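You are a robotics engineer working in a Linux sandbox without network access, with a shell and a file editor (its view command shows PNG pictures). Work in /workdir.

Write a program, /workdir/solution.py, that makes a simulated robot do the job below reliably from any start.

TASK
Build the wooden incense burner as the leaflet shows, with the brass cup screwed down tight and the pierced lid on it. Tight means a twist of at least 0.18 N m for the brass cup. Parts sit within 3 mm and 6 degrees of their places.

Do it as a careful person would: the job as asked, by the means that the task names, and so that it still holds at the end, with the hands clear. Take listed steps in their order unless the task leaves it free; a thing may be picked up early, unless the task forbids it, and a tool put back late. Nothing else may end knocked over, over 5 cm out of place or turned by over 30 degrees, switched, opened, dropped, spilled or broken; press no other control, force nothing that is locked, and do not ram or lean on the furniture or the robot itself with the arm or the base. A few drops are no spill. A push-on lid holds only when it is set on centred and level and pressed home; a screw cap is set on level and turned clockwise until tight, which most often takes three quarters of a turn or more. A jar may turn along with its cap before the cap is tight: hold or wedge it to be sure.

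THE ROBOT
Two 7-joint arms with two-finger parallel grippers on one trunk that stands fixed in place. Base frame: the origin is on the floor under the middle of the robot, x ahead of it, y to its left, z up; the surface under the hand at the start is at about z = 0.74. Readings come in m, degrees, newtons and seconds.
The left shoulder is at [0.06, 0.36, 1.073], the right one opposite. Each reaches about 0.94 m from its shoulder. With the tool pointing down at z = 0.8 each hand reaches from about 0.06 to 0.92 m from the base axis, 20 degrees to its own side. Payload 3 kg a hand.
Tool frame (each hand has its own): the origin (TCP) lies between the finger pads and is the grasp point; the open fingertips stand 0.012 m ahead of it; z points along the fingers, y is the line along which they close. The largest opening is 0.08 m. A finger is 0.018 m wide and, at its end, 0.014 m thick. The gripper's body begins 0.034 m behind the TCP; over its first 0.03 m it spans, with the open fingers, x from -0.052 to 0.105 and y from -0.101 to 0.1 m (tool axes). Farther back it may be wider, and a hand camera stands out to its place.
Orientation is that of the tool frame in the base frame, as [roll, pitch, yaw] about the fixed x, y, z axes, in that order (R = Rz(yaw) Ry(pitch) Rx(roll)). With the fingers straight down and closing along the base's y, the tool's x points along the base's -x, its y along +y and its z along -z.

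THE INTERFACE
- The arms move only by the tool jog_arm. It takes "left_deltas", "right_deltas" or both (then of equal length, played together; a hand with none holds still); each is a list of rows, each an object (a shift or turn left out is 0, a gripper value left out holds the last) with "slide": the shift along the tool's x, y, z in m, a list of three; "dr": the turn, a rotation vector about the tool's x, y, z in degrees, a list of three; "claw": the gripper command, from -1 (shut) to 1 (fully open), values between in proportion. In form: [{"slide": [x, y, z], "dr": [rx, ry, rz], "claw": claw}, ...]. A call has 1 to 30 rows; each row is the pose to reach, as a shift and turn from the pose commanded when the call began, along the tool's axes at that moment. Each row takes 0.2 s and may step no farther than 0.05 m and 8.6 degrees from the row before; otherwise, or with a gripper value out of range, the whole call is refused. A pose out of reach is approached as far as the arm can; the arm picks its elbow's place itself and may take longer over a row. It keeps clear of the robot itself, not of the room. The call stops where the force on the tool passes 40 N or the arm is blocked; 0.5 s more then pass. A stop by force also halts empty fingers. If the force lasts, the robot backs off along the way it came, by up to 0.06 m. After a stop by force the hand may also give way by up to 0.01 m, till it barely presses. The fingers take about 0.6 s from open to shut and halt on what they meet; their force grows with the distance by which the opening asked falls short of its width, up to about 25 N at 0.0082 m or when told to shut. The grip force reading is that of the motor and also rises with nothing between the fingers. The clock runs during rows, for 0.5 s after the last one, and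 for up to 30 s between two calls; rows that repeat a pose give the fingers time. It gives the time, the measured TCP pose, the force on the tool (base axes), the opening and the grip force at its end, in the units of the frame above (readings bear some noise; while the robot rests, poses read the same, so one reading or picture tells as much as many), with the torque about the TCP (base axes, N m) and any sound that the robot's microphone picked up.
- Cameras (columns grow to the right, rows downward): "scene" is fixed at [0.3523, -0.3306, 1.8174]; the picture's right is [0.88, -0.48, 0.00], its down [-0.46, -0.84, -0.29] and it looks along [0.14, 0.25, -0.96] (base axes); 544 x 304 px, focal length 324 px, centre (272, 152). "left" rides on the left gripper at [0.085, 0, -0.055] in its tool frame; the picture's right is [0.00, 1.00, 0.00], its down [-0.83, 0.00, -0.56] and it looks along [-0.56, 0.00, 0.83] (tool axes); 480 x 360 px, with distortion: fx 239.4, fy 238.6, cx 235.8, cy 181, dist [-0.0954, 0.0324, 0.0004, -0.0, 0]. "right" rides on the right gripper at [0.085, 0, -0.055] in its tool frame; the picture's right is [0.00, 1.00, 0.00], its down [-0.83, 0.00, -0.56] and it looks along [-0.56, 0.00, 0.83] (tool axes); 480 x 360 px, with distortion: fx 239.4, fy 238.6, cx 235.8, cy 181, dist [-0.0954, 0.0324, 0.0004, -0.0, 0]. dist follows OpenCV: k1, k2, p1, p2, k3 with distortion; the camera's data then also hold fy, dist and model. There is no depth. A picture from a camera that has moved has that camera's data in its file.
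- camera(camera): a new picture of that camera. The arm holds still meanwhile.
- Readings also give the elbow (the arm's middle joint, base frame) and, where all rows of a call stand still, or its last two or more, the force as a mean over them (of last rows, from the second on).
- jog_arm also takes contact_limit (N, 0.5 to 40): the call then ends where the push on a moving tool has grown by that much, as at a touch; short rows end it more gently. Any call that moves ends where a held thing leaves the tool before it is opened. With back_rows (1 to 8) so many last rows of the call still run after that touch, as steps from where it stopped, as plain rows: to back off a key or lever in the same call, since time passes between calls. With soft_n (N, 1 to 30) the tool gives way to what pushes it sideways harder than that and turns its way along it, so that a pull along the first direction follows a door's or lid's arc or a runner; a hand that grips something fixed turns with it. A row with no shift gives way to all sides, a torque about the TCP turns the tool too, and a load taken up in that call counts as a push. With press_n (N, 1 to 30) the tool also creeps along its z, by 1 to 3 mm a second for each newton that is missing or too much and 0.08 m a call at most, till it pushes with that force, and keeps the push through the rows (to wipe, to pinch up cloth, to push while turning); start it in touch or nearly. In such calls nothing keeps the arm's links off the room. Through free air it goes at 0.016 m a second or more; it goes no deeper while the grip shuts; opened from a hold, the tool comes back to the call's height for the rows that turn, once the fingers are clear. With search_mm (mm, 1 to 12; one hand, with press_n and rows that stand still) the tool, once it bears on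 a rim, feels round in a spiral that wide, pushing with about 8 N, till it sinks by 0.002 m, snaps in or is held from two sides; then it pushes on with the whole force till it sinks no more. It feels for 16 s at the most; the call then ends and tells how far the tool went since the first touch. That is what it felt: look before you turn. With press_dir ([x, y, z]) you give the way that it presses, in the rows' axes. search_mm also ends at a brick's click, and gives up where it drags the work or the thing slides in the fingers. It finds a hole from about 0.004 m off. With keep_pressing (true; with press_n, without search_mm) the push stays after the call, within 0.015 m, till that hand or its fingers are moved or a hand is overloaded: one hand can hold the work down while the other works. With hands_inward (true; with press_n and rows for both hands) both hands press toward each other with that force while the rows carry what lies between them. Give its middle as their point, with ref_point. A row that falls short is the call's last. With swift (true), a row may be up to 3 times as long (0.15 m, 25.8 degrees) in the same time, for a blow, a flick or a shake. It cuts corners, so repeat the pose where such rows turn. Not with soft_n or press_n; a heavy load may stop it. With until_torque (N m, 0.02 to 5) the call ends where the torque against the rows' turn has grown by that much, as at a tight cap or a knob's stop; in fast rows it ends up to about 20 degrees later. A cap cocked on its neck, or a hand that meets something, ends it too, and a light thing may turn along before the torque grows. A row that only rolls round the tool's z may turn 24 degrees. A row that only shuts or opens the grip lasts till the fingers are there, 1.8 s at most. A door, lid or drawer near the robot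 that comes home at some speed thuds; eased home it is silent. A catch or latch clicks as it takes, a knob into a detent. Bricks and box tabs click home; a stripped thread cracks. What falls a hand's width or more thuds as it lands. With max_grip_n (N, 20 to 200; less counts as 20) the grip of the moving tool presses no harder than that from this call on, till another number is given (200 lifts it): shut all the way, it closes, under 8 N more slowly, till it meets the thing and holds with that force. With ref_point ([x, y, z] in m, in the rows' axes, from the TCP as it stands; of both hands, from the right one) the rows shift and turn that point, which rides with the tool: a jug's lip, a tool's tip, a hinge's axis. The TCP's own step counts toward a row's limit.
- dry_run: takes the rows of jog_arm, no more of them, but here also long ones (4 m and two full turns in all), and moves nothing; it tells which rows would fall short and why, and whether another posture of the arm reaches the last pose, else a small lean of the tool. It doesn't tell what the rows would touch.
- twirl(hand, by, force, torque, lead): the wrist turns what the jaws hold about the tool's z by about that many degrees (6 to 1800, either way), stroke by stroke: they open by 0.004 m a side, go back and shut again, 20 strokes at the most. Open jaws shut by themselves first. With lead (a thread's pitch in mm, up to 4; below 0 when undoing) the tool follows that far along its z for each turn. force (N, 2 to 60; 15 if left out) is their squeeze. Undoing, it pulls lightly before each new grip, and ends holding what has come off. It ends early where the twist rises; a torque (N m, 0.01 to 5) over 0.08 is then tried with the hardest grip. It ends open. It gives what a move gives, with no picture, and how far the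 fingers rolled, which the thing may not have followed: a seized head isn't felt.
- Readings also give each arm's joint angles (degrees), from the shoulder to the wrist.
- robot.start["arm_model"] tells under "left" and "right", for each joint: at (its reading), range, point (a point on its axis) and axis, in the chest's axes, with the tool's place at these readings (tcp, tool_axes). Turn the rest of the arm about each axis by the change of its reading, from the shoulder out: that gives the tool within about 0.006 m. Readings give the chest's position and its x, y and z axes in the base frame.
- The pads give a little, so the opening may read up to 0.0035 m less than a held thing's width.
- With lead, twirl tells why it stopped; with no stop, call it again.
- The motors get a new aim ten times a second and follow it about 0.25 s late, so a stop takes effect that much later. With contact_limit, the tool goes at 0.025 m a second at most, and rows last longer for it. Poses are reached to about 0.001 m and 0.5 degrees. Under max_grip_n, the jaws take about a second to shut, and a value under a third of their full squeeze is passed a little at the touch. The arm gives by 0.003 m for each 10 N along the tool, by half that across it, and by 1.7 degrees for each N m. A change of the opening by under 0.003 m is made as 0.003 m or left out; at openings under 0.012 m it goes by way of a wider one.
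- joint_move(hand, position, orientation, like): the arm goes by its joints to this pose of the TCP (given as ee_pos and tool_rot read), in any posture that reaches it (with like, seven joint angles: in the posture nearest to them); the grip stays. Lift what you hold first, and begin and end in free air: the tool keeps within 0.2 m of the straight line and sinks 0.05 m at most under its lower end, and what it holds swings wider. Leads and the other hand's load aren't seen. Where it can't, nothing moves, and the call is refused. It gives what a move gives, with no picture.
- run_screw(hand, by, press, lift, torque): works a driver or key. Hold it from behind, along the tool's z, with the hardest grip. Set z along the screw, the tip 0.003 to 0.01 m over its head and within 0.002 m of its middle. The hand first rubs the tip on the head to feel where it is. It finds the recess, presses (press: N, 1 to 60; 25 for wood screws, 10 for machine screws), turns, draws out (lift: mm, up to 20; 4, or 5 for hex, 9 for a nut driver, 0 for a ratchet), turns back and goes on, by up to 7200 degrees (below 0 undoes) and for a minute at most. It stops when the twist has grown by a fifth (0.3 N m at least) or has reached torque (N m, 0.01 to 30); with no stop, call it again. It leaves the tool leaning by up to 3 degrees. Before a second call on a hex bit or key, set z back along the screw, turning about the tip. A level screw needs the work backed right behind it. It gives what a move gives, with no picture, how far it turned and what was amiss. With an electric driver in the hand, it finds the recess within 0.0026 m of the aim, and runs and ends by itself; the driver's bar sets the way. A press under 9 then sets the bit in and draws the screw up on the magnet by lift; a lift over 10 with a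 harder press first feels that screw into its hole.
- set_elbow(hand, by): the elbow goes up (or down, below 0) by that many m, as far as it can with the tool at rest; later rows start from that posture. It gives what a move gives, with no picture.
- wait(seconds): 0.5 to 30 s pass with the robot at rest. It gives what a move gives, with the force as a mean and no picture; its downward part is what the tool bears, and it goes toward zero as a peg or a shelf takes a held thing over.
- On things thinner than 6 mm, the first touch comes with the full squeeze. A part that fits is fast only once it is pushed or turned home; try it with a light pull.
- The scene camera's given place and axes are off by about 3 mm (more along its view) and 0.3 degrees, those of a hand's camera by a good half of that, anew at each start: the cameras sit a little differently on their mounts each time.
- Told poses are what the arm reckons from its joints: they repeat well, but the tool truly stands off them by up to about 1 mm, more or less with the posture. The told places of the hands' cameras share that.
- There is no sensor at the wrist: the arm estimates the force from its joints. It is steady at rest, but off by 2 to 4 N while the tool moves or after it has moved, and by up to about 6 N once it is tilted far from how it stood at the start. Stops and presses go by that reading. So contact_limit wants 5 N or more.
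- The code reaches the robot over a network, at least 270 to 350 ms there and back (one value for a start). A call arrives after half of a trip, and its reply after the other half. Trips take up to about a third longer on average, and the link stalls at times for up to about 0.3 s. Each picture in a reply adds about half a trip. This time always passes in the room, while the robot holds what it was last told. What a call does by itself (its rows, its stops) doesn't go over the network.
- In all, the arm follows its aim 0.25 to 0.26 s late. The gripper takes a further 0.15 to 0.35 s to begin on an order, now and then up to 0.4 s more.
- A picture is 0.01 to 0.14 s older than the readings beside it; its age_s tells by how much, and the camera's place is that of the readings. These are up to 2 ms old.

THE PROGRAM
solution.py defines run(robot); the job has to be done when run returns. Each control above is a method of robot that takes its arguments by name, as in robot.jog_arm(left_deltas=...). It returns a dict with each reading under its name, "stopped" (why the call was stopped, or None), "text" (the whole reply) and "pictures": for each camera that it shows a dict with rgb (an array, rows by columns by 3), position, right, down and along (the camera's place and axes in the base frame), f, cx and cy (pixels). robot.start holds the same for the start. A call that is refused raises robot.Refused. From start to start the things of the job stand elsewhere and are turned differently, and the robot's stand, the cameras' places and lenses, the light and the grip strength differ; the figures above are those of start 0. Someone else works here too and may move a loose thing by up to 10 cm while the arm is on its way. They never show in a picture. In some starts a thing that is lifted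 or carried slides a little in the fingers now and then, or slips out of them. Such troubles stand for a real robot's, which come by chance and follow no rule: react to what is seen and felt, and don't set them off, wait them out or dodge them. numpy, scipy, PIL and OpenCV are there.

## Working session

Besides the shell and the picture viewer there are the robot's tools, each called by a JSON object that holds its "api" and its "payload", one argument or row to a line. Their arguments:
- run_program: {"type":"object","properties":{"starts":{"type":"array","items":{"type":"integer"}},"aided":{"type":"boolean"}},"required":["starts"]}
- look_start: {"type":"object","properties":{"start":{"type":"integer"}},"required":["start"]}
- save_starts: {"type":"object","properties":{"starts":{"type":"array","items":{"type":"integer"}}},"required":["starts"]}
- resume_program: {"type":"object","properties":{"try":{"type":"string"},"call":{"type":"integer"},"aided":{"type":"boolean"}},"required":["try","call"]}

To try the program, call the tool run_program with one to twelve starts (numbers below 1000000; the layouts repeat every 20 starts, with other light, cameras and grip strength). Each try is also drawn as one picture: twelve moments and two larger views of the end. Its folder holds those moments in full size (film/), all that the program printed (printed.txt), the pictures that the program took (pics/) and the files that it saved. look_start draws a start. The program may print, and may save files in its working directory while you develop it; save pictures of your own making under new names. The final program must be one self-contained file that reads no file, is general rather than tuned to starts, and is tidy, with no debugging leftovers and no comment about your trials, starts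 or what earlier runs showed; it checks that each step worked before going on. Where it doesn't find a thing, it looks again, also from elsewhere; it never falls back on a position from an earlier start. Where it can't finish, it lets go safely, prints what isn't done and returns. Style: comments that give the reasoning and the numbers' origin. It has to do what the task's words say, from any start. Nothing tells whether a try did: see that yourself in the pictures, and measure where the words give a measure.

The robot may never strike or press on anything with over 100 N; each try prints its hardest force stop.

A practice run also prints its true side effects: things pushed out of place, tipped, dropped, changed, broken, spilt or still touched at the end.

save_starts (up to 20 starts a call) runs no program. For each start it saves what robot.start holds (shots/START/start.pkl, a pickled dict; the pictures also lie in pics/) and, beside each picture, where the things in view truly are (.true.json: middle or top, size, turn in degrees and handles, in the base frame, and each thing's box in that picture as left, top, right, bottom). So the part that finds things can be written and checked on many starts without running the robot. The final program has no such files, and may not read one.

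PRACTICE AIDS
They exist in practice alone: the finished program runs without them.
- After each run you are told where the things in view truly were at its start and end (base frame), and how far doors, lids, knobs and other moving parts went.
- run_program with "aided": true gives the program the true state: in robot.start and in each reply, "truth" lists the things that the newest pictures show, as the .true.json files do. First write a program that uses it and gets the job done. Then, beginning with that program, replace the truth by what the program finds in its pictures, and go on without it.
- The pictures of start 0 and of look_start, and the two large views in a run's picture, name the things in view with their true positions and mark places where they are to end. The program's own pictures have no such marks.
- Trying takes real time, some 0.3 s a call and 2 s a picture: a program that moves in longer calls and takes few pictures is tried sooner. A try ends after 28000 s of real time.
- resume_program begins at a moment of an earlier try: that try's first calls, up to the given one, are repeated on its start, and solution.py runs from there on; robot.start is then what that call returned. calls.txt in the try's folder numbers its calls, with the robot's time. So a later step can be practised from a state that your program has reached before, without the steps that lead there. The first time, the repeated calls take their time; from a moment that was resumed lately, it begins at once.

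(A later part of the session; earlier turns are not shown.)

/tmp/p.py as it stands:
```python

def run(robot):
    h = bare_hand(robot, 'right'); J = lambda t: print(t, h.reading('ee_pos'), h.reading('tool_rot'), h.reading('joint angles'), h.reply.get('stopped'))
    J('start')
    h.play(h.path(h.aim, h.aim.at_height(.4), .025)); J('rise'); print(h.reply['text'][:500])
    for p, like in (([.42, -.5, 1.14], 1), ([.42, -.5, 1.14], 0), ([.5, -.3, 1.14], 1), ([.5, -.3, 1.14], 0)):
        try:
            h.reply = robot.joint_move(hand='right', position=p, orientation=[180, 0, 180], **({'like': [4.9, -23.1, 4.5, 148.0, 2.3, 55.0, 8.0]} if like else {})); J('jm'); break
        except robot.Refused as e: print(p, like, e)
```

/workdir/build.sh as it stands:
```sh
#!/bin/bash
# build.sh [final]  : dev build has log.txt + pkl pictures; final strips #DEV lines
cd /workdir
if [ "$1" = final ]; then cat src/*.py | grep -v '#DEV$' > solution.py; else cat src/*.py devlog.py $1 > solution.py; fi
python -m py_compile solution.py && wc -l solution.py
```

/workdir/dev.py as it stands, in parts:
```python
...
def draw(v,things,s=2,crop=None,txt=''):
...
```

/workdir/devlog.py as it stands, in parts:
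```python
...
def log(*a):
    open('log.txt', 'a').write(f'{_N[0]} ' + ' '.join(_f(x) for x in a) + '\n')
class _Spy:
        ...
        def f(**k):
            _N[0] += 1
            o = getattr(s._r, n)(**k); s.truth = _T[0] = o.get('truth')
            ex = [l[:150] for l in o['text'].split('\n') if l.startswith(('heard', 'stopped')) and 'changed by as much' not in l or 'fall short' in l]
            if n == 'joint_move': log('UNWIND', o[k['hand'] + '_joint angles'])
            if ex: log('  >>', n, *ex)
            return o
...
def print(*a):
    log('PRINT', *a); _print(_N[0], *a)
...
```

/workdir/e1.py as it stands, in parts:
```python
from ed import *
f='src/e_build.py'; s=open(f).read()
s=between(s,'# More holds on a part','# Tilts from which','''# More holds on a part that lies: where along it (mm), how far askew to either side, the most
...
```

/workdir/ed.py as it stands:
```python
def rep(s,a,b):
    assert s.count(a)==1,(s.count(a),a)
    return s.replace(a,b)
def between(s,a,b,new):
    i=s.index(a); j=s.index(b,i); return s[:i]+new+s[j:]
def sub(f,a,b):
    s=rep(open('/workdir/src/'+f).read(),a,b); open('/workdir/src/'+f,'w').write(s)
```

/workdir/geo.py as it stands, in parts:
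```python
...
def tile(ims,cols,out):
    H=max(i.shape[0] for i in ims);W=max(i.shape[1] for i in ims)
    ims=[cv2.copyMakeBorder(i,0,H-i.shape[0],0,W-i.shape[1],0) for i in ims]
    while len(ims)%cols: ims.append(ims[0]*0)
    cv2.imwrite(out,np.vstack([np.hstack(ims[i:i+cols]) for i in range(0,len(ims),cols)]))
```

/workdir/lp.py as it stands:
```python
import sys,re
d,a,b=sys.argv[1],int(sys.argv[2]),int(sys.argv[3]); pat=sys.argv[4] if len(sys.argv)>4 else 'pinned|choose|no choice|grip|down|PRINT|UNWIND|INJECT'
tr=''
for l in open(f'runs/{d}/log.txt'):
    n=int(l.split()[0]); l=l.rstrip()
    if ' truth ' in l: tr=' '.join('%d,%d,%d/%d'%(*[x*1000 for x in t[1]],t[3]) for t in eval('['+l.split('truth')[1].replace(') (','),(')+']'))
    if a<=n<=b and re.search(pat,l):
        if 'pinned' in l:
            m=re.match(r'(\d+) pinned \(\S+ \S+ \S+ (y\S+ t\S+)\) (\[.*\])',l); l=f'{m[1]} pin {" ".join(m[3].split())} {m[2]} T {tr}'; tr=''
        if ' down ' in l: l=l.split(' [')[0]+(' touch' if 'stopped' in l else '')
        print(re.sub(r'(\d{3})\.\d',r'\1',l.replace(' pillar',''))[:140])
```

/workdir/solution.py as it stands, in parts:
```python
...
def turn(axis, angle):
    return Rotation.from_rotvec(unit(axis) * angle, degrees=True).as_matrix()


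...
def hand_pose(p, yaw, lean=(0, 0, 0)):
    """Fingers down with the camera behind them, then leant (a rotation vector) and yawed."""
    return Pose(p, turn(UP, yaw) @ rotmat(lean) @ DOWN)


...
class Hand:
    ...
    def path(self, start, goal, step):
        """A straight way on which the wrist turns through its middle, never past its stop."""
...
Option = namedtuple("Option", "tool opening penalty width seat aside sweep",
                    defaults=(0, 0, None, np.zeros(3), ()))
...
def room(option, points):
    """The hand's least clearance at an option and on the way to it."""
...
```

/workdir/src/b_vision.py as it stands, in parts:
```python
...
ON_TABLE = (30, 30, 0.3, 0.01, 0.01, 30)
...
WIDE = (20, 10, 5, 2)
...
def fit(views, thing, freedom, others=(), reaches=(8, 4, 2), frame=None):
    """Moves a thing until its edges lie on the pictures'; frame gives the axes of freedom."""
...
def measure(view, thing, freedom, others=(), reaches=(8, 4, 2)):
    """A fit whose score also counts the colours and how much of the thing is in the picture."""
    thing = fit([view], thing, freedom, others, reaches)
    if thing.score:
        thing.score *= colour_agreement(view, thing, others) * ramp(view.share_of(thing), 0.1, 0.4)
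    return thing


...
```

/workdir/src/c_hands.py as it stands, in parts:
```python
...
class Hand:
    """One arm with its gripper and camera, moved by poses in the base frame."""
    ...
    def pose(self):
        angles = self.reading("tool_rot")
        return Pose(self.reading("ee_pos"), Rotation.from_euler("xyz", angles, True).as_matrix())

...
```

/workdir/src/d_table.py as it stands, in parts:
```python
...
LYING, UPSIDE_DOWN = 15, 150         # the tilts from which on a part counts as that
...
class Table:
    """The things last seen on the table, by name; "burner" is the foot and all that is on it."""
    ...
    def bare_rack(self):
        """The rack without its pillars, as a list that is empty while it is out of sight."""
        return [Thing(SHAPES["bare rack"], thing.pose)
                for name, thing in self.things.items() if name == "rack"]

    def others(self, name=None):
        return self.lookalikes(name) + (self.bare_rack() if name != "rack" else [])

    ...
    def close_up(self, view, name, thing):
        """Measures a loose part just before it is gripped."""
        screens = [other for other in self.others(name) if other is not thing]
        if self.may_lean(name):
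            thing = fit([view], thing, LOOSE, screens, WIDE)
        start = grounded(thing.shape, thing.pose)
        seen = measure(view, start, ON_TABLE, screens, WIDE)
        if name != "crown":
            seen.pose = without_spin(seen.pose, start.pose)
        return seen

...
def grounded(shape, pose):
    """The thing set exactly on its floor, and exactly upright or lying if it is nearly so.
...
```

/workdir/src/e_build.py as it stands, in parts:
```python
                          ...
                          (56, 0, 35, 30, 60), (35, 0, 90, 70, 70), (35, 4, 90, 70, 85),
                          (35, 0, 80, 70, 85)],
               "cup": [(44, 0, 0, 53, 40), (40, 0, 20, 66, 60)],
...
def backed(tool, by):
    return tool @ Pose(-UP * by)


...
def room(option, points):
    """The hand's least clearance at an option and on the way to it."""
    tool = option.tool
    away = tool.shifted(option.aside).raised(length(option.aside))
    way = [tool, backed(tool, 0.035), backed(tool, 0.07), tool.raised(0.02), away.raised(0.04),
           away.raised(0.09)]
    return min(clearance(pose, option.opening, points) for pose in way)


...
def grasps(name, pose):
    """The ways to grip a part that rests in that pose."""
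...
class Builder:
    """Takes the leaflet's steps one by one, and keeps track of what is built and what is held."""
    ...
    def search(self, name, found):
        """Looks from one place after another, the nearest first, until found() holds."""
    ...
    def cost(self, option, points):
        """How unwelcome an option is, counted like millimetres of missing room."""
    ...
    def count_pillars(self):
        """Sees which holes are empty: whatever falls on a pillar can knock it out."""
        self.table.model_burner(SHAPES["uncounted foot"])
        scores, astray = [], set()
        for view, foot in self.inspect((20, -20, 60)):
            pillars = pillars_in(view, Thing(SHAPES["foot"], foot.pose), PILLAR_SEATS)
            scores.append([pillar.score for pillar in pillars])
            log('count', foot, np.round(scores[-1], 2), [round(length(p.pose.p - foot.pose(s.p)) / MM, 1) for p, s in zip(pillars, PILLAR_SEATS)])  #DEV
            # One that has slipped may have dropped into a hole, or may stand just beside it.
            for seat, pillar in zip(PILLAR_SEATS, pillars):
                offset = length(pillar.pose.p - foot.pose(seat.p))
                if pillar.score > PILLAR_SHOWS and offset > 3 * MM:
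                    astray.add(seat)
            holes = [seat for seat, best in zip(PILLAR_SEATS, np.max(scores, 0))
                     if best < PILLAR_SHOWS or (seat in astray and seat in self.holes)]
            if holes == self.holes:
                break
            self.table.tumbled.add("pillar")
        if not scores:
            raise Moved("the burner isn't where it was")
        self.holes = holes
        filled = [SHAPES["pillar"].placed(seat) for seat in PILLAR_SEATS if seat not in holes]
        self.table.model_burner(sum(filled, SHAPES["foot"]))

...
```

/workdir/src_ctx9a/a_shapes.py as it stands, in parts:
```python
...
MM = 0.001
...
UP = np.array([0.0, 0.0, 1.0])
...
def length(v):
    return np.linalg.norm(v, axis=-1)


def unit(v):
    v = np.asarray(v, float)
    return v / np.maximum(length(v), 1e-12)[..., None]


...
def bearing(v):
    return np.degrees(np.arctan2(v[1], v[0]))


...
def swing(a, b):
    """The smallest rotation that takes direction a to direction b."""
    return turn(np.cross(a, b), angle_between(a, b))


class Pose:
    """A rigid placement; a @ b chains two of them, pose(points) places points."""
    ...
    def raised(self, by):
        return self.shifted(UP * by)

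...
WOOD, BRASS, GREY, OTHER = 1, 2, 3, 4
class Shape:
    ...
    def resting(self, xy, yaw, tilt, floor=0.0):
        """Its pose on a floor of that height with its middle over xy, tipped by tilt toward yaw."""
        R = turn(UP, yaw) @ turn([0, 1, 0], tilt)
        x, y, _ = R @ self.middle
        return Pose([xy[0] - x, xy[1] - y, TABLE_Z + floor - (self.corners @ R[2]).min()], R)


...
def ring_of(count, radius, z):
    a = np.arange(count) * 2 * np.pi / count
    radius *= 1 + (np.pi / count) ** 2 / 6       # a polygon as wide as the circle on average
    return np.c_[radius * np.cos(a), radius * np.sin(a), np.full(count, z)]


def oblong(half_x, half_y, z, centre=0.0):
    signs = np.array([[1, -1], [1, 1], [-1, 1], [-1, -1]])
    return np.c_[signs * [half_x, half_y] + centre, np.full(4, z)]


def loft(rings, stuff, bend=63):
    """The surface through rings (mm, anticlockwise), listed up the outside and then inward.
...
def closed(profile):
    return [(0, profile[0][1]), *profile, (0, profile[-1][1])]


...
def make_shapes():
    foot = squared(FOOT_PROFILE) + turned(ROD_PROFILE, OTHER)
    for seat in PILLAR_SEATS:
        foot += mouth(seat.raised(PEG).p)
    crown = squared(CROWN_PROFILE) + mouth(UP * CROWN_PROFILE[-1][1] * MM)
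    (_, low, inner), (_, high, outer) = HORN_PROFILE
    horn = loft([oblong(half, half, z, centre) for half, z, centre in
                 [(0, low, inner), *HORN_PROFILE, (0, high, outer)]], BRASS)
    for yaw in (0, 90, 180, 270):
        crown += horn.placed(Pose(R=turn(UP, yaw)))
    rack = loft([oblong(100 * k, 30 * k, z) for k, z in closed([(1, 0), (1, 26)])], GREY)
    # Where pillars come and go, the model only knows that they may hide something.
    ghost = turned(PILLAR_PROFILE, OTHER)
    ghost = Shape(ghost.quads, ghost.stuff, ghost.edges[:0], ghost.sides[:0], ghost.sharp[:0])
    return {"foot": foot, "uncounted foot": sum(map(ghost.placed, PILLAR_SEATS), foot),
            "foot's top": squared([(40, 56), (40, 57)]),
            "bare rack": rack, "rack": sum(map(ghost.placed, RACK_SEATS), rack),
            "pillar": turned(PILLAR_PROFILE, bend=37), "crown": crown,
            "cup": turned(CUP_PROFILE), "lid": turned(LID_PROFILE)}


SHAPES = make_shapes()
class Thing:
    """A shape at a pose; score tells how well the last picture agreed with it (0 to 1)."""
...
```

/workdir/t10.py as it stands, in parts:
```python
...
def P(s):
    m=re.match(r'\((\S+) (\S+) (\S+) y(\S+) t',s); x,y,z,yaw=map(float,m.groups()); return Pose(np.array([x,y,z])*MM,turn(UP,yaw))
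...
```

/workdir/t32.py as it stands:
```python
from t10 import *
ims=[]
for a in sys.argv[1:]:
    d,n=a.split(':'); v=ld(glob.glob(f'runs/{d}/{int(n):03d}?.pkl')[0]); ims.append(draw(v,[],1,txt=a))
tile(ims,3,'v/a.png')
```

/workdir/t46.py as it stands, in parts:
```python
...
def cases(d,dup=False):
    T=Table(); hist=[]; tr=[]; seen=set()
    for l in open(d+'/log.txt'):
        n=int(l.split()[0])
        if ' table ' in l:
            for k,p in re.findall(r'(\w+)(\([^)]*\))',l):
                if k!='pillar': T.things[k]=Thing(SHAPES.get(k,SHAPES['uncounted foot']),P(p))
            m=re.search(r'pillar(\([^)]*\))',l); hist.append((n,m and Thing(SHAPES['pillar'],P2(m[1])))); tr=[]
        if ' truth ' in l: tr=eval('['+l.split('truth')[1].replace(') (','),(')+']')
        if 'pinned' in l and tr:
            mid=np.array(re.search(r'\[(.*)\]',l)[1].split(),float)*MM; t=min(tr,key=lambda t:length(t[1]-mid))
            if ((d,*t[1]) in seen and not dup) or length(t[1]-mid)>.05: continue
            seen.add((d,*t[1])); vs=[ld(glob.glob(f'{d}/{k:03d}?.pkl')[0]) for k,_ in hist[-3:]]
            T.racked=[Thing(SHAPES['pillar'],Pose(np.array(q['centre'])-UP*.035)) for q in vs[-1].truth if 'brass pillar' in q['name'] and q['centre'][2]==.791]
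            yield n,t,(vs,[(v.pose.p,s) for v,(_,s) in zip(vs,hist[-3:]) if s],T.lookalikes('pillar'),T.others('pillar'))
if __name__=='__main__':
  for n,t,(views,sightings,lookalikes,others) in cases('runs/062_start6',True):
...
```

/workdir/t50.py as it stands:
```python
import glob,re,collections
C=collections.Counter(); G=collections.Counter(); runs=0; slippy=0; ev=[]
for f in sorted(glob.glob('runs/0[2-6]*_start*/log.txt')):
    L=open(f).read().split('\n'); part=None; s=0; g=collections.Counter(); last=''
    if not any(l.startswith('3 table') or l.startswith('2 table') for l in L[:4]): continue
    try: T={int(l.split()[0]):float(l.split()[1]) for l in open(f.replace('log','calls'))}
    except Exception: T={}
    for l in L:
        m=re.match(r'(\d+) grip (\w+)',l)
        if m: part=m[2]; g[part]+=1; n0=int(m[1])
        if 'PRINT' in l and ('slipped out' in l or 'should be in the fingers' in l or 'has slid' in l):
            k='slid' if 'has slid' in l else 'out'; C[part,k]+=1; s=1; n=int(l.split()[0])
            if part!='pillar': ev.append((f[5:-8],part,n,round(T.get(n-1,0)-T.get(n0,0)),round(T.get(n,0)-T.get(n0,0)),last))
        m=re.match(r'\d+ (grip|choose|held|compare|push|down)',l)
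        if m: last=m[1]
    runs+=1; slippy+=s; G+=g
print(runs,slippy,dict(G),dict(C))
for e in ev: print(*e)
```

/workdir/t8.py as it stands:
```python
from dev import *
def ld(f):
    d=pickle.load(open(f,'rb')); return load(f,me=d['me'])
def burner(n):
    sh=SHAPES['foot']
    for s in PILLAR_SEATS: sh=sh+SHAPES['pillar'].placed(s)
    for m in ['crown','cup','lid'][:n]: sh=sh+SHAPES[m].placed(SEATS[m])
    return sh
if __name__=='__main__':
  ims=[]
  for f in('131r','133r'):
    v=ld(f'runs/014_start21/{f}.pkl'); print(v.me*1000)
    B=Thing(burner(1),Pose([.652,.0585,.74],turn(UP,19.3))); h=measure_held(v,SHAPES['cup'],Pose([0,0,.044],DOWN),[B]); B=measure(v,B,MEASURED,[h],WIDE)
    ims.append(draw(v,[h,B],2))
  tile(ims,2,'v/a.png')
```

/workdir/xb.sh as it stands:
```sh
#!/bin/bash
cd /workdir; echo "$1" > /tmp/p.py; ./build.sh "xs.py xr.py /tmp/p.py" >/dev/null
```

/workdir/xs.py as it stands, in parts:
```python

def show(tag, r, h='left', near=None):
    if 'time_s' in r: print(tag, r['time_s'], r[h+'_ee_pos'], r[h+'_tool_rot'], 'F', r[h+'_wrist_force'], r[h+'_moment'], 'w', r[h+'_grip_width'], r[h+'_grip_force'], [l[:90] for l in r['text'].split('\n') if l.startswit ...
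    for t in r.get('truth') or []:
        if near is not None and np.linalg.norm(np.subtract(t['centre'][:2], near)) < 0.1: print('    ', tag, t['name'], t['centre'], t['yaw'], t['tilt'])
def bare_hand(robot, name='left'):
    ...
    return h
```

View /workdir/v/a.png

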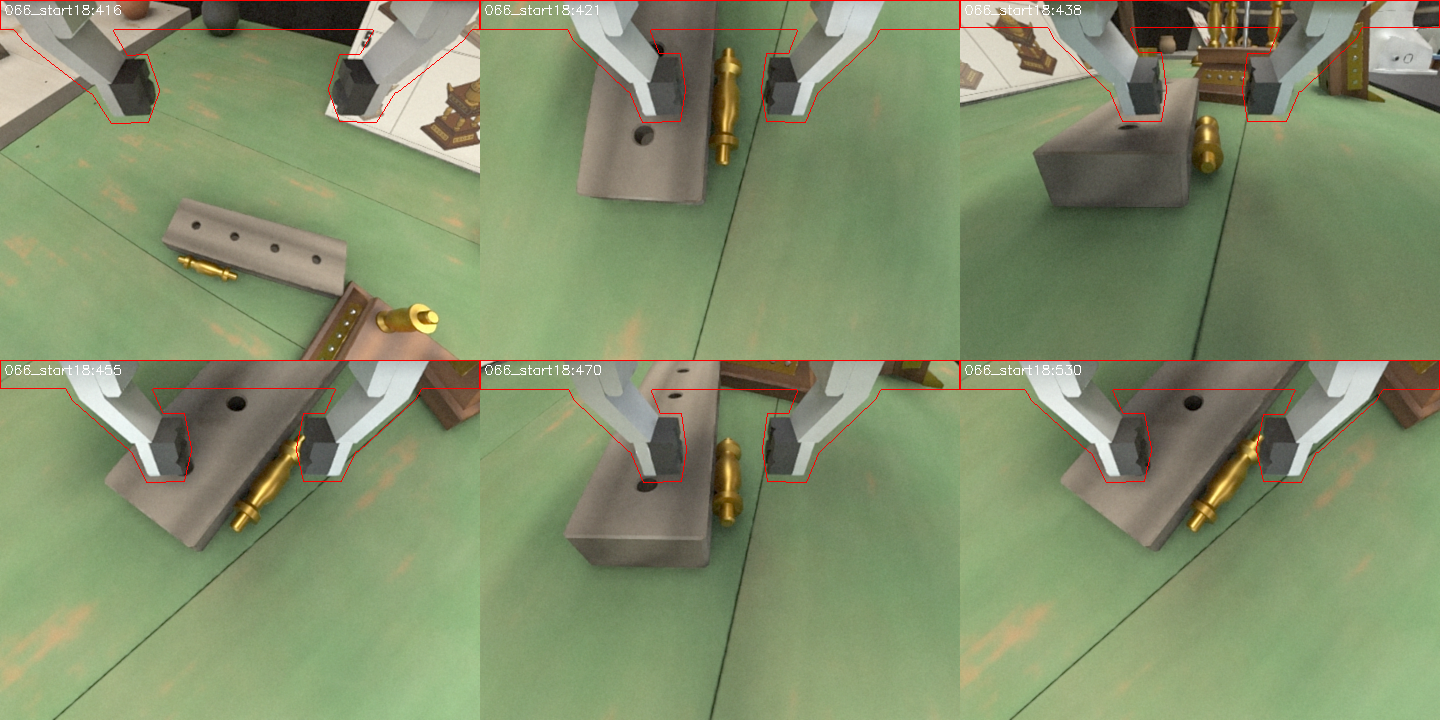

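```bash
cd /workdir && PYTHONPATH=. python - <<'E'
from ed import *
sub('a_shapes.py','''    rack = loft([oblong(100 * k, 30 * k, z) for k, z in closed([(1, 0), (1, 26)])], GREY)''','''    # Fingers are kept clear of edges, so the rack's wide top gets some.
    rings = closed([(1, 0), (1, 26), (0.7, 26), (0.4, 26)])
    rack = loft([oblong(100 * k, 30 * k, z) for k, z in rings], GREY)''')
sub('e_build.py','(35, 0, 80, 70, 85)],','(35, 0, 80, 70, 85), (35, 7, 90, 70, 100)],')
E
cat > t51.py <<'E'
from t46 import *
def closes(d):
    T=Table(); pin=None; tr=[]
    for l in open(d+'/log.txt'):
        n=int(l.split()[0])
        if ' table ' in l:
            for k,p in re.findall(r'(\w+)(\([^)]*\))',l):
                if k!='pillar': T.things[k]=Thing(SHAPES.get(k,SHAPES['uncounted foot']),P(p))
        if ' truth ' in l: tr=eval('['+l.split('truth')[1].replace(') (','),(')+']')
        if 'pinned' in l:
            mid=np.array(re.search(r'\[(.*)\]',l)[1].split(),float)*MM; p=P(re.search(r'\([^)]*\)',l)[0]); pin=grounded(SHAPES['pillar'],Pose(p.p,swing(UP,unit(mid-p.p))))
        m=re.match(r'(\d+) close pillar (\([^)]*\))s(\S+)',l)
        if m and pin and length(P(m[2]).p-pin.pose.p)<.04 and pin.pose.tilt>15 and tr:
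            v=ld(glob.glob(f'{d}/{n:03d}?.pkl')[0]); t=min(tr,key=lambda t:length(t[1]-pin.middle))
            T.racked=[Thing(SHAPES['pillar'],Pose(np.array(q['centre'])-UP*.035)) for q in v.truth if 'brass pillar' in q['name'] and q['centre'][2]==.791]
            yield n,v,T,pin,t
        if m: pin=None
if __name__=='__main__':
  ims=[]
  for n,v,T,pin,t in closes('runs/066_start18'):
    if n>410 and len(ims)<6:
        s=T.close_up(v,'pillar',pin); f=fit([v],s,ON_TABLE,T.others('pillar'),(2,)); print(n,((pin.middle-t[1])/MM).round(1),((s.middle-t[1])/MM).round(1),round(s.score,2),round(f.score,2))
        ims.append(draw(v,[s,pin,*T.bare_rack()],2,160,str(n)))
  tile(ims,6,'v/a.png')
E
python t51.py
```

```text
421 [ 1.4 -0.8  0.3] [ 2.6 -1.4  0.3] 0.25 0.32
438 [2.1 0.4 0.4] [-0.  -1.1  0.7] 0.61 0.65
455 [2.5 1.2 3. ] [5.3 1.8 2.9] 0.09 0.3
470 [2.2 0.1 0.4] [ 2.5 -1.8  0.3] 0.25 0.34
485 [2.7 1.2 4. ] [0.1 3.  4. ] 0.17 0.2
500 [2.6 1.7 4.5] [-0.3  3.   4.5] 0.16 0.21
```

View /workdir/v/a.png

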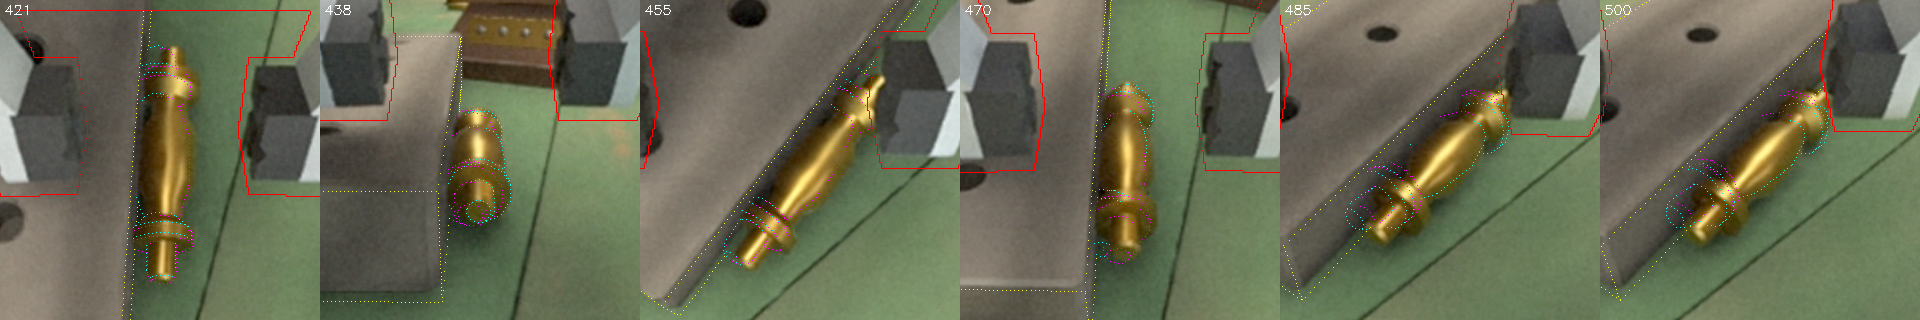

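```bash
cd /workdir && PYTHONPATH=. python - <<'E'
from ed import *
sub('d_table.py','''        seen = measure(view, start, ON_TABLE, screens, WIDE)
        if name != "crown":''','''        fits = [measure(view, start, ON_TABLE, screens, WIDE)]
        if name == "pillar" and start.pose.tilt > LYING:
            # It may only seem to lean, and the edge of what it lies against can draw the fit aside.
            for spot in start.middle + ring_of(6, 3 * MM, 0):
                flat = Thing(start.shape, start.shape.resting(spot, bearing(start.pose.axis), 90))
                fits.append(measure(view, flat, ON_TABLE, screens, (10, 5, 2)))
        seen = max(fits, key=lambda one: one.score)
        if name != "crown":''')
E
cat > t52.py <<'E'
from t51 import *
def one(d):
    o=[]
    for n,v,T,pin,t in closes(d):
        a=measure(v,pin,ON_TABLE,T.others('pillar'),WIDE); b=T.close_up(v,'pillar',pin)
        o.append((d[5:],n,t[3],*[round(float(x),2) for x in (a.score,length(a.middle-t[1])/MM,b.score,length(b.middle-t[1])/MM)]))
    return o
if __name__=='__main__':
    R=sum(Pool(2).map(one,sys.argv[1:]),[]); print(len(R))
    for r in R:
        if r[3]<.45 or r[5]<.45 or r[6]>3: print(*r)
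    print(np.array([r[3:] for r in R]).mean(0))
E
python t52.py runs/06[1-6]_*; python lp.py 066_start1 375 420 | cut -c1-150;  python lp.py 066_start11 180 490 'pinned|grip|down|PRINT|INJECT|>>|count' | cut -c1-130
```

```text
157
061_start11 343 90 0.0 13.68 0.0 13.68
061_start15 499 90 0.44 1.29 0.45 1.3
061_start16 80 90 0.44 1.02 0.46 1.03
061_start16 272 90 0.4 2.51 0.54 0.81
061_start3 51 90 0.32 1.36 0.32 1.36
061_start9 283 90 0.0 7.67 0.0 7.67
061_start9 298 90 0.43 2.71 0.49 0.88
062_start15 411 90 0.37 3.23 0.57 2.02
062_start6 183 33 0.16 21.03 0.18 27.59
062_start6 218 33 0.13 11.31 0.13 11.31
062_start6 253 33 0.16 21.12 0.16 21.12
062_start6 288 33 0.19 11.35 0.25 22.63
066_start1 322 90 0.0 23.17 0.0 23.17
066_start12 229 1 0.54 187.98 0.56 187.91
066_start18 191 90 0.0 1.86 0.0 1.86
066_start18 421 90 0.25 2.99 0.56 1.37
066_start18 455 90 0.09 6.36 0.5 1.0
066_start18 470 90 0.25 3.11 0.56 1.38
066_start18 485 90 0.17 4.96 0.55 1.3
066_start18 500 90 0.16 5.42 0.57 1.24
066_start18 515 90 0.19 3.83 0.51 1.41
066_start18 530 90 0.15 4.75 0.53 1.27
066_start18 547 90 0.28 14.31 0.63 1.13
066_start18 579 90 0.27 5.81 0.5 1.47
066_start18 596 90 0.14 7.02 0.44 1.2
066_start18 611 90 0.06 8.15 0.56 1.1
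066_start18 645 90 0.34 4.94 0.57 1.23
[0.53 3.46 0.57 3.15]
377 PRINT Setback: the burner isn't where it was.
380 choose left -2.7 -24 (669 103 841 y-91.3 t0.6) 6
396 pin [744 82.8 748] y74.0 t88.8 T 744,83,749/90 693,-27,776/8
396 no choice left 0
398 no choice right 0
398 PRINT Setback: neither hand had a free way to the.
415 pin [744 82.8 748] y74.9 t87.5 T 744,83,749/90 693,-27,776/8
415 no choice left 0
417 no choice right 0
417 PRINT Setback: neither hand had a free way to the.
182 grip crown 0.0056 (0.1 -31.8 47.2 y0.2 t21.5)
185   >> jog_arm heard: thud, thud, thud
185 INJECT 8 (608 80.9 928 y47.2 t21.3)
185 PRINT Setback: INJECTED slip.
192 count (650 43.3 738 y-39.9 t0.1)s0.71 [0.02 0.   0.   0.59] [np.float64(3.0), np.float64(5.4), np.float64(4.6), np.float64(0.7
194 count (650 43.5 738 y-40.0 t0.1)s0.81 [0.   0.   0.   0.81] [np.float64(4.4), np.float64(9.0), np.float64(4.3), np.float64(0.7
196 count (651 43.0 738 y-39.9 t0.1)s0.81 [0.   0.   0.04 0.67] [np.float64(4.0), np.float64(4.7), np.float64(5.8), np.float64(0.2
206 pin [752 120 750] y-186 t88.9 T 945,880,749/90 751,122,748/90 763,164,749/90 584,-59,770/0
214 grip 0.0158 (-14.2 -0.0 4.8 y-180 t89.9)
215   >> jog_arm stopped in row 8 (left hand): the held thing left the tool; the commanded pose is now the measured one
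215 PRINT Setback: the part slipped out of the fingers.
222 count (651 41.5 740 y-40.2 t0.1)s0.83 [0.   0.04 0.06 0.68] [np.float64(3.0), np.float64(5.2), np.float64(5.4), np.float64(0.6
228 pin [763 162 749] y78.6 t89.4 T 945,880,749/90 775,123,749/90 763,164,748/90 584,-59,770/0
236 grip 0.0158 (-15.4 0.4 0.6 y-177 t65.0)
240 down (550 221 755 y-30.2 t25.0)
252 pin [531 231 750. ] y-211 t88.7 T 945,880,749/90 777,120,748/90 530,233,748/90 584,-59,770/0
260 grip 0.0155 (-15.1 -0.2 -4.0 y-175 t45.1)
261   >> jog_arm stopped in row 9 (left hand): the held thing left the tool; the commanded pose is now the measured one
261 PRINT Setback: the part slipped out of the fingers.
270 count (651 41.6 740 y-40.2 t0.1)s0.85 [0.   0.06 0.07 0.69] [np.float64(5.0), np.float64(4.5), np.float64(4.6), np.float64(0.5
276 pin [777 118 750] y-169 t89.0 T 945,880,749/90 777,120,748/90 542,221,749/90 584,-59,770/0
284 grip 0.0158 (-14.1 -0.2 4.6 y-180 t90.1)
285   >> jog_arm stopped in row 8 (left hand): the held thing left the tool; the commanded pose is now the measured one
285 PRINT Setback: the part slipped out of the fingers.
292 count (651 41.3 740 y-40.3 t0.1)s0.81 [0.   0.05 0.04 0.77] [np.float64(2.9), np.float64(5.3), np.float64(3.3), np.float64(0.6
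298 pin [543. 219 750] y-209 t89.3 T 945,880,749/90 794,123,749/90 542,221,749/90 584,-59,770/0
306 grip 0.0158 (-56.7 0.3 4.3 y-180 t89.7)
311 down (509 259 753 y-180 t0.5)
323 pin [490 258 750] y-179 t87.8 T 945,880,749/90 794,123,749/90 488,260,748/90 584,-59,770/0
331 grip 0.0155 (-15.1 0.5 -3.9 y-180 t44.8)
335 down (550 260 797 y-30.0 t135)
349 pin [557 255 778] y-14.0 t0.4 T 945,880,749/90 794,123,749/90 556,256,775/0 584,-59,770/0
357 grip 0.0155 (-0.2 -0.2 55.8 y-14.8 t0.2)
382 pin [794 121 751. ] y-172 t88.7 T 945,880,749/90 794,123,749/90 584,-59,770/0
390 grip 0.0158 (-13.8 0.0 5.2 y-180 t90.2)
394 down (550 259 754 y-29.7 t0.3) touch
406 pin [531 270 750] y-210 t88.6 T 945,880,749/90 530,271,748/90 584,-59,770/0
414 grip 0.0155 (-15.3 0.1 -4.4 y-184 t44.9)
418 down (550 219 799 y-30.2 t135) touch
430 pin [557 214 777] y1.9 t0.6 T 945,880,749/90 557,216,775/180 584,-59,770/0
438 grip 0.0158 (0.0 -0.3 55.9 y-45.1 t0.1)
459 PRINT Setback: the isn't where it seemed to be.
486 PRINT Setback: the isn't where it seemed to be.
```

```bash
cd /workdir && sed -e "s/if part!='pillar': ev.append(.*/if f[5:8] not in ('032','034','042','049','039','040','041','043','044','045'): ev.append((part,k,last))/" -e 's/^for e in ev: print(\*e)/print(collections.Counter(ev))/' t50.py > t53.py && python t53.py; for s in 3 9; do grep -E 'INJECT [0-9]|choose' runs/066_start$s/log.txt | tail -5 | cut -c1-100; done; ls runs/066_start3/18*.pkl runs/066_start9/19*.pkl | xargs -n1 basename | tr '\n' ' '; grep -h truth runs/066_start3/log.txt | tail -1;  grep -h truth runs/066_start9/log.txt | tail -1
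```

```text
132 57 {'pillar': 1030, 'crown': 107, 'cup': 112, 'lid': 110} {('pillar', 'out'): 84, ('lid', 'out'): 22, ('crown', 'out'): 26, ('pillar', 'slid'): 16, ('cup', 'out'): 23}
Counter({('pillar', 'out', 'grip'): 38, ('pillar', 'out', 'choose'): 28, ('pillar', 'slid', 'held'): 7, ('lid', 'out', 'grip'): 3, ('crown', 'out', 'grip'): 3, ('crown', 'out', 'choose'): 2, ('lid', 'out', 'choose'): 2, ('pillar', 'out', 'held'): 1, ('cup', 'out', 'grip'): 1})
145 choose left -18.2 71 (403.7 228.5 772.2 y4.7 t21.5) 6
155 choose left -18.5 -14 (485.0 -12.0 876.9 y-99.8 t21.5) 3
169 choose right -19.7 -32 (600.3 -346.3 783.1 y14.4 t0.1) 54
179 choose right -7.1 -23 (529.1 -21.5 908.8 y58.0 t0.0) 6
180 INJECT 15 (528.8 -21.7 976.7 y57.7 t0.3)
156 choose right -19.7 -17 (429.3 -553.0 772.6 y-0.1 t21.1) 6
166 choose right -19.3 -8 (429.0 -71.7 879.3 y75.5 t21.4) 3
177 choose right -19.9 -22 (524.3 -255.3 780.8 y35.9 t0.0) 54
188 choose right -7.3 -35 (383.0 -60.7 908.7 y52.7 t0.3) 6
189 INJECT 11 (383.0 -60.6 976.4 y52.8 t0.4)
184r.pkl 186r.pkl 188r.pkl 193r.pkl 195r.pkl 197r.pkl 199r.pkl 515 truth ('cup', [0.546, -0.035, 0.887], -147.0, 67)
528 truth ('cup', [0.393, -0.079, 0.887], -61.0, 0)
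```

```bash
cd /workdir && grep -E '^4(0[5-9]|1[0-4]) ' runs/066_start18/log.txt | cut -c1-150 | grep -v -E 'hyp|held'; ./xb.sh "
def run(robot):
    b = pillars(robot, (.398, .133), -13, (0, 2, 3)); b.table.tumbled.add('crown')
    for k in range(2): print(b.insist(b.advance), b.todo())
    b.hand.park()
"
```

```text
405 push [-0.8, -0.9, 2.0] stopped in row 9 (left hand): the force on the tool changed by as much as was asked; the commanded pose now lies on the row
406 compare (398.4 132.4 740.5 y77.3 t0.4)s0.69 off [ 0.1  0.1 -0.5]
409 sits pillar (397.9 132.2 740.3 y77.3 t0.3)s0.71 (364.6 111.3 787.0 y77.7 t0.1)s0.74 off [ 0.5 -0.  -0.8] 0.05
412 table pillar crown rack(451.3 287.1 739.5 y-257.9 t0.0)s0.90 burner(397.8 131.3 739.6 y77.0 t0.1)s0.67 lid cup racked []
412 truth ('pillar', [0.405, 0.322, 0.748], 12.0, 90) ('crown', [0.263, 0.065, 0.788], 179.0, 75)
414 table pillar crown rack(451.1 287.2 739.1 y-257.9 t0.1)s0.84 burner(397.9 131.8 740.0 y77.3 t0.1)s0.77 lid cup pillar(412.3 287.8 748.6 y-258.0 t9
414 truth ('pillar', [0.405, 0.322, 0.748], 12.0, 90) ('crown', [0.263, 0.065, 0.788], 179.0, 75)
```

{"api": "resume_program", "payload": {
  "try": "066_start18",
  "call": 412,
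  "aided": true
}}

```text
start 18: the program ran to its end; ended at 1336 s after 284 calls; force stops 3, the hardest at 51 N; side effects: none; picture: runs/069_start18/film.png
truly, at the start (base frame, m): burner foot middle [0.406, 0.093, 0.806], turned -2.0 degrees; brass pillar middle [0.436, 0.354, 0.791], turned -78.0 degrees; brass pillar middle [0.446, 0.309, 0.791], turned -78.0 degrees; brass pillar middle [0.456, 0.264, 0.791], turned -78.0 degrees; brass pillar middle [0.465, 0.219, 0.791], turned -78.0 degrees; burner crown middle [0.341, -0.087, 0.77], turned -161.0 degrees; pierced lid middle [0.545, -0.252, 0.766], turned -105.0 degrees; brass cup middle [0.595, -0.003, 0.766], turned 48.0 degrees; pillar rack middle [0.451, 0.286, 0.753], turned -78.0 degrees
truly, at the end (base frame, m): burner foot middle [0.398, 0.132, 0.806], turned -13.0 degrees; brass pillar middle [0.377, 0.166, 0.821], turned -118.0 degrees; brass pillar middle [0.419, 0.099, 0.821], turned 10.0 degrees; brass pillar middle [0.431, 0.153, 0.821], turned 92.0 degrees; burner crown middle [0.398, 0.132, 0.877], turned -103.0 degrees; pierced lid middle [0.545, -0.252, 0.766], turned -105.0 degrees; brass cup middle [0.595, -0.003, 0.766], turned 48.0 degrees; pillar rack middle [0.451, 0.288, 0.753], turned -78.0 degrees
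18 Setback: the left hand has met something.
39 Setback: the left hand has met something.
56 Setback: the left hand has met something.
75 Setback: the left hand has met something.
92 Setback: the left hand has met something.
109 Setback: the left hand has met something.
126 Setback: the left hand has met something.
143 Setback: the left hand has met something.
223 True ['crown', 'cup', 'screwing', 'lid']
278 True ['cup', 'screwing', 'lid']
```

```bash
cd /workdir && python lp.py 069_start18 0 165 'pinned|choose|grip|PRINT|>>|close' | cut -c1-120; python t32.py 069_start18:16 069_start18:37 069_start18:54
```

```text
11 pin [407 322 745] y-255 t83.3 T 405,322,748/90 263,65,788/75
12 choose left 83.4 8 (402 342 758 y-40.4 t0.0) 9
16 close (412 287 748 y-257 t90.0)s0.53
18 PRINT Setback: the left hand has met something.
30 pin [407 322 744. ] y-251 t85.4 T 405,322,748/90 263,65,788/75
31   >> dry_run left hand would fall short: row 3, 4, 5 (row 3: joint 4 at its end (1 is at the shoulder); short by 0.01
32   >> dry_run left hand would fall short: row 3, 4, 5 (row 3: joint 4 at its end (1 is at the shoulder); short by 0.01
33 choose left 172 11 (401 342 756 y-37.0 t25.0) 7
37 close (412 287 748 y-257 t90.0)s0.53
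39 PRINT Setback: the left hand has met something.
49 pin [407 323 746] y-257 t82.0 T 405,322,748/90 263,65,788/75
50 choose left 108 6 (402 343 762 y-41.9 t25.0) 19
54 close (412 287 748 y-258 t90.0)s0.63
56 PRINT Setback: the left hand has met something.
66 pin [407 322 743] y-250 t85.8 T 405,322,748/90 263,65,788/75
67   >> dry_run left hand would fall short: row 8, 9, 10, 11 (row 8: joint 4 at its end (1 is at the shoulder); short by
68   >> dry_run left hand would fall short: row 8, 9, 10, 11 (row 8: joint 4 at its end (1 is at the shoulder); short by
69 choose left 206 12 (401 342 756 y-36.3 t25.0) 3
73 close (412 287 748 y-258 t90.0)s0.54
75 PRINT Setback: the left hand has met something.
85 pin [407 322 747] y-256 t84.0 T 405,322,748/90 263,65,788/75
86 choose left 117 6 (402 343 758 y-41.7 t0.0) 19
90 close (412 287 748 y-257 t90.0)s0.58
92   >> jog_arm stopped in row 3 (left hand): the force on the tool passed its limit at 40 N (the readings are from afte
92 PRINT Setback: the left hand has met something.
102 pin [408 322 745] y-255 t82.2 T 405,322,748/90 263,65,788/75
103 choose left 135 7 (403 343 759 y-40.6 t0.0) 13
107 close (412 287 748 y-258 t90.0)s0.54
109   >> jog_arm stopped in row 3 (left hand): the force on the tool passed its limit at 40 N (the readings are from aft
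109 PRINT Setback: the left hand has met something.
119 pin [407. 320 741. ] y-254 t88.4 T 405,322,748/90 263,65,788/75
120 choose left 87.3 -26 (401 340 756 y-74.5 t25.0) 15
124 close (412 287 748 y-258 t90.0)s0.52
126   >> jog_arm stopped in row 2 (left hand): the force on the tool passed its limit at 51 N (the readings are from aft
126 PRINT Setback: the left hand has met something.
136 pin [406 321 742] y-255 t89.0 T 405,322,748/90 263,65,788/75
137 choose left 118 -27 (401 341 756 y-75.2 t25.0) 19
141 close (412 287 748 y-257 t90.0)s0.56
143 PRINT Setback: the left hand has met something.
153 pin [407 323. 747] y-257 t83.2 T 405,322,748/90 263,65,788/75
154 choose left 141 65 (400 321 756 y13.1 t0.0) 19
158 close (412 287 748 y-258 t90.0)s0.55
161 grip 0.0694 (-3.7 -35.1 4.8 y-90.1 t89.9)
163 choose left -30.6 -51 (590 420 753 y-90.0 t0.1) 107
```

View /workdir/v/a.png

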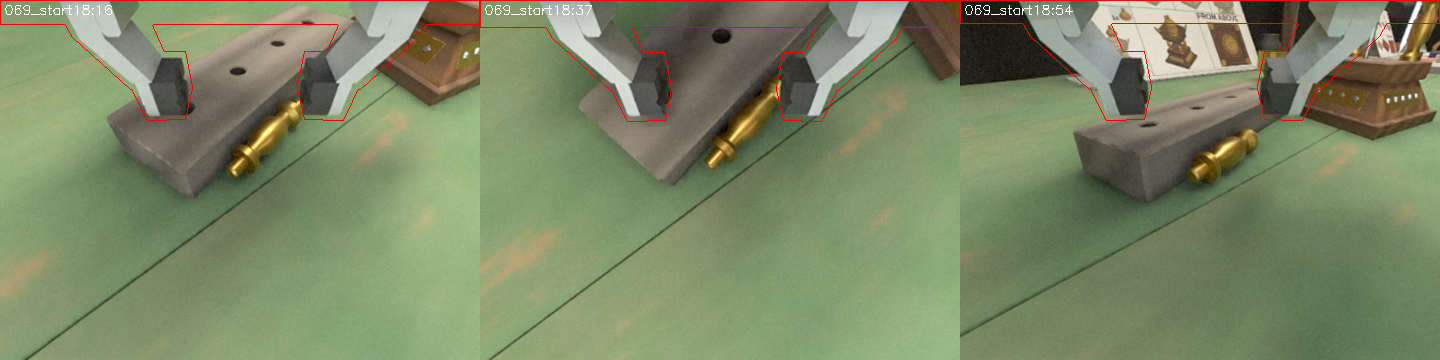

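```bash
cd /workdir && grep -E '^(7|9|11|30|119) table' runs/069_start18/log.txt | cut -c1-200; python - <<'E'
import sys; sys.path.insert(0,'/workdir')
from t10 import *
r=Pose([.451,.287,.74],turn(UP,-78)); pts=r(SHAPES['bare rack'].dots); print(len(pts))
for t,o in ((hand_pose([.402,.342,.758],-40.4),.05),(hand_pose([.401,.340,.756],-74.5,(0,25,0)),.037),(hand_pose([.401,.340,.756],-74.5,(0,-25,0)),.037)):
    print(room(Option(t,o),pts))
d=SHAPES['bare rack'].dots; d=d[d[:,2]>.02]; print(np.unique((d[abs(d[:,0]+.055)<.004][:,1]/MM).round()))
E
grep -n "rack = loft" -B3 -A2 solution.py
```

```text
7 table pillar rack(451.3 287.2 738.9 y-257.9 t0.1)s0.91 crown burner(397.8 131.4 738.7 y-13.0 t0.0)s0.66 lid cup racked []
9 table pillar rack(450.9 287.4 738.5 y-257.9 t0.0)s0.87 burner(397.6 132.1 739.5 y-12.8 t0.1)s0.75 crown lid cup pillar(411.4 287.1 748.6 y-259.5 t90.0)s0.52 racked []
11 table pillar rack(450.8 287.7 738.7 y-257.8 t0.0)s0.89 burner crown lid cup pillar(410.5 288.4 748.6 y-261.0 t90.0)s0.52 racked []
30 table pillar rack(450.8 287.8 738.6 y-257.8 t0.0)s0.90 burner crown lid cup pillar(412.3 285.8 748.6 y-258.0 t90.0)s0.52 racked []
119 table pillar rack(450.7 287.8 738.7 y-257.8 t0.0)s0.90 crown burner lid cup pillar(412.3 288.8 748.6 y-258.0 t90.0)s0.52 racked []
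404
-6.938893903907228e-18
-0.0005132220817468842
-0.0034556642887024827
[-30. -21. -17.  17.  21.  30.]
255-        crown += horn.placed(Pose(R=turn(UP, yaw)))
256-    # Fingers are kept clear of edges, so the rack's wide top gets some.
257-    rings = closed([(1, 0), (1, 26), (0.7, 26), (0.4, 26)])
258:    rack = loft([oblong(100 * k, 30 * k, z) for k, z in rings], GREY)
259-    # Where pillars come and go, the model only knows that they may hide something.
260-    ghost = turned(PILLAR_PROFILE, OTHER)
```

```bash
cd /workdir && PYTHONPATH=. python - <<'E'
from ed import *
sub('a_shapes.py','''    rings = closed([(1, 0), (1, 26), (0.7, 26), (0.4, 26)])
    rack = loft([oblong(100 * k, 30 * k, z) for k, z in rings], GREY)''','''    rings = closed([(30, 0), (30, 26), (20, 26), (10, 26), (1, 26)])
    rack = loft([oblong(70 + half, half, z) for half, z in rings], GREY)''')
sub('e_build.py','''    way = [tool, backed(tool, 0.035), backed(tool, 0.07), tool.raised(0.02), away.raised(0.04),
           away.raised(0.09)]''','''    way = [backed(tool, by) for by in (0, 0.012, 0.024, 0.04, 0.07)]
    way += [tool.raised(0.02), away.raised(0.04), away.raised(0.09)]''')
E
cat > t54.py <<'E'
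from t10 import *
def hand(side):
    h=Hand.__new__(Hand); h.side=side; h.shoulder=np.array([.06,.36*side,1.073]); return h
b=Builder.__new__(Builder); b.hand=hand(1); b.failed=[]
r=Pose([.451,.287,.739],turn(UP,-78)); pts=np.r_[r(SHAPES['bare rack'].dots),Pose([.398,.132,.74],turn(UP,-13))(burner(0).dots)]
for xy,yaw,tilt in (((.407,.322),105,83.3),((.407,.322),109,90),((.407,.320),106,90),((.405,.322),102,90)):
    t0=time.time(); p=SHAPES['pillar'].resting(xy,yaw,tilt); R=sorted(((b.cost(o,pts),o) for o in grasps('pillar',p)),key=lambda e:e[0])
    print([(round(c),round(o.width/MM),round(o.penalty),round(room(o,pts)/MM,1)) for c,o in R[:5] if c<np.inf],len(R),round(time.time()-t0,1))
E
python t54.py
```

```text
[(136, 70, 108, np.float64(2.5)), (136, 70, 108, np.float64(2.5)), (140, 70, 108, np.float64(2.5)), (140, 70, 108, np.float64(2.5)), (156, 70, 93, np.float64(0.0))] 254 0.9
[(164, 70, 108, np.float64(0.5)), (164, 70, 108, np.float64(0.5)), (168, 70, 108, np.float64(0.5)), (168, 70, 108, np.float64(0.5)), (192, 70, 115, np.float64(0.5))] 259 0.9
[(142, 70, 108, np.float64(2.0)), (142, 70, 108, np.float64(2.0)), (146, 70, 108, np.float64(2.0)), (146, 70, 108, np.float64(2.0)), (147, 70, 93, np.float64(0.6))] 259 0.9
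[(106, 70, 100, np.float64(4.2)), (106, 70, 100, np.float64(4.2)), (110, 70, 100, np.float64(4.2)), (110, 70, 100, np.float64(4.2)), (117, 70, 85, np.float64(1.2))] 259 0.9
```

```bash
cd /workdir && tail -12 runs/067_start16/log.txt | cut -c1-120 | grep -v hyp; tail -3 runs/067_start16/calls.txt; ./xb.sh "
def run(robot):
    h = bare_hand(robot, 'right'); c = np.array([.514, .0945, .950])
    for k, d in enumerate((1, 2, 2, 3, 3, 4, 6, 9, 15)):
        t = hand_pose(c, 50); h.travel(t.raised(.06), .04); h.creep(t); h.grip(0); h.rise(t.height + .033); h.go(h.aim.shifted(turn(UP, 137 * k)[0] * d * MM))
        h.grip(h.width + .006); h.grip(.08); h.rise(.3)
        r = robot.camera(camera='right'); L = [x for x in r['truth'] if 'lid' in x['name']]; print(d, [(x['centre'], x['tilt']) for x in L])
        if not L or L[0]['tilt'] > 2: break
"
```

```text
112 held lid (513.0 93.2 940.0 y51.6 t0.2)s0.76 (1.0 -0.2 43.0 y0.0 t0.1)
112 table burner rack burner(514.1 93.8 740.5 y74.3 t0.2)s0.73 racked []
112 truth ('lid', [0.513, 0.093, 0.966], -42.0, 0)
114 held lid (514.8 94.8 919.7 y52.1 t0.1)s0.71 (0.7 -0.2 43.0 y-0.0 t0.1)
114 compare (514.3 94.1 740.5 y74.4 t0.1)s0.71 off [ -0.5  -0.1 -13.2]
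115 push [0.2, 1.0, 3.8] None
116 held lid (515.0 95.3 906.7 y7.2 t0.2)s0.59 (0.2 -0.2 42.8 y-0.0 t0.1)
116 compare (513.7 94.1 740.8 y74.3 t0.2)s0.66 off [-0.8  1.1  0.1]
119 sits lid (514.0 94.5 740.5 y74.4 t0.2)s0.80 (514.7 95.4 907.3 y74.6 t0.7)s0.75 off [-0.4  1.1 -0.8] 0.18
119 PRINT True []
602 982.1 s jog_arm
603 982.4 s camera
604 987.4 s jog_arm
```

{"api": "resume_program", "payload": {
  "try": "067_start16",
  "call": 603,
  "aided": true
}}

```text
start 16: the program ran to its end; ended at 1074 s after 54 calls; force stops 0; side effects: burner crown was dropped, not set down; burner cup was dropped, not set down; burner lid was dropped, not set down; picture: runs/070_start16/film.png
truly, at the start (base frame, m): burner foot middle [0.505, 0.09, 0.806], turned -174.0 degrees; brass pillar middle [0.576, 0.354, 0.791], turned -72.0 degrees; brass pillar middle [0.591, 0.311, 0.791], turned -72.0 degrees; brass pillar middle [0.605, 0.267, 0.791], turned -72.0 degrees; brass pillar middle [0.619, 0.223, 0.791], turned -72.0 degrees; burner crown middle [0.39, -0.187, 0.77], turned 70.0 degrees; pierced lid middle [0.543, -0.247, 0.766], turned -97.0 degrees; brass cup middle [0.675, -0.245, 0.766], turned -13.0 degrees; pillar rack middle [0.598, 0.289, 0.753], turned -72.0 degrees; leaflet middle [0.84, 0.084, 0.873], turned -88.0 degrees
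truly, at the end (base frame, m): burner foot middle [0.514, 0.094, 0.806], turned 164.0 degrees; brass pillar middle [0.494, 0.129, 0.821], turned -138.0 degrees; brass pillar middle [0.548, 0.113, 0.821], turned -93.0 degrees; burner crown middle [0.514, 0.094, 0.876], turned 74.0 degrees; pierced lid middle [0.552, 0.133, 0.922], turned -113.0 degrees; brass cup middle [0.514, 0.094, 0.887], turned -65.0 degrees; pillar rack middle [0.598, 0.289, 0.753], turned -72.0 degrees; leaflet middle [0.84, 0.084, 0.873], turned -88.0 degrees
0 1 [([0.514, 0.095, 0.932], 0)]
0 2 [([0.514, 0.095, 0.932], 0)]
0 2 [([0.513, 0.094, 0.932], 0)]
0 3 [([0.514, 0.094, 0.932], 0)]
0 3 [([0.524, 0.104, 0.939], 0)]
0 4 [([0.552, 0.133, 0.922], 46)]
```

```bash
cd /workdir && ./build.sh
```

```text
2079 solution.py
```

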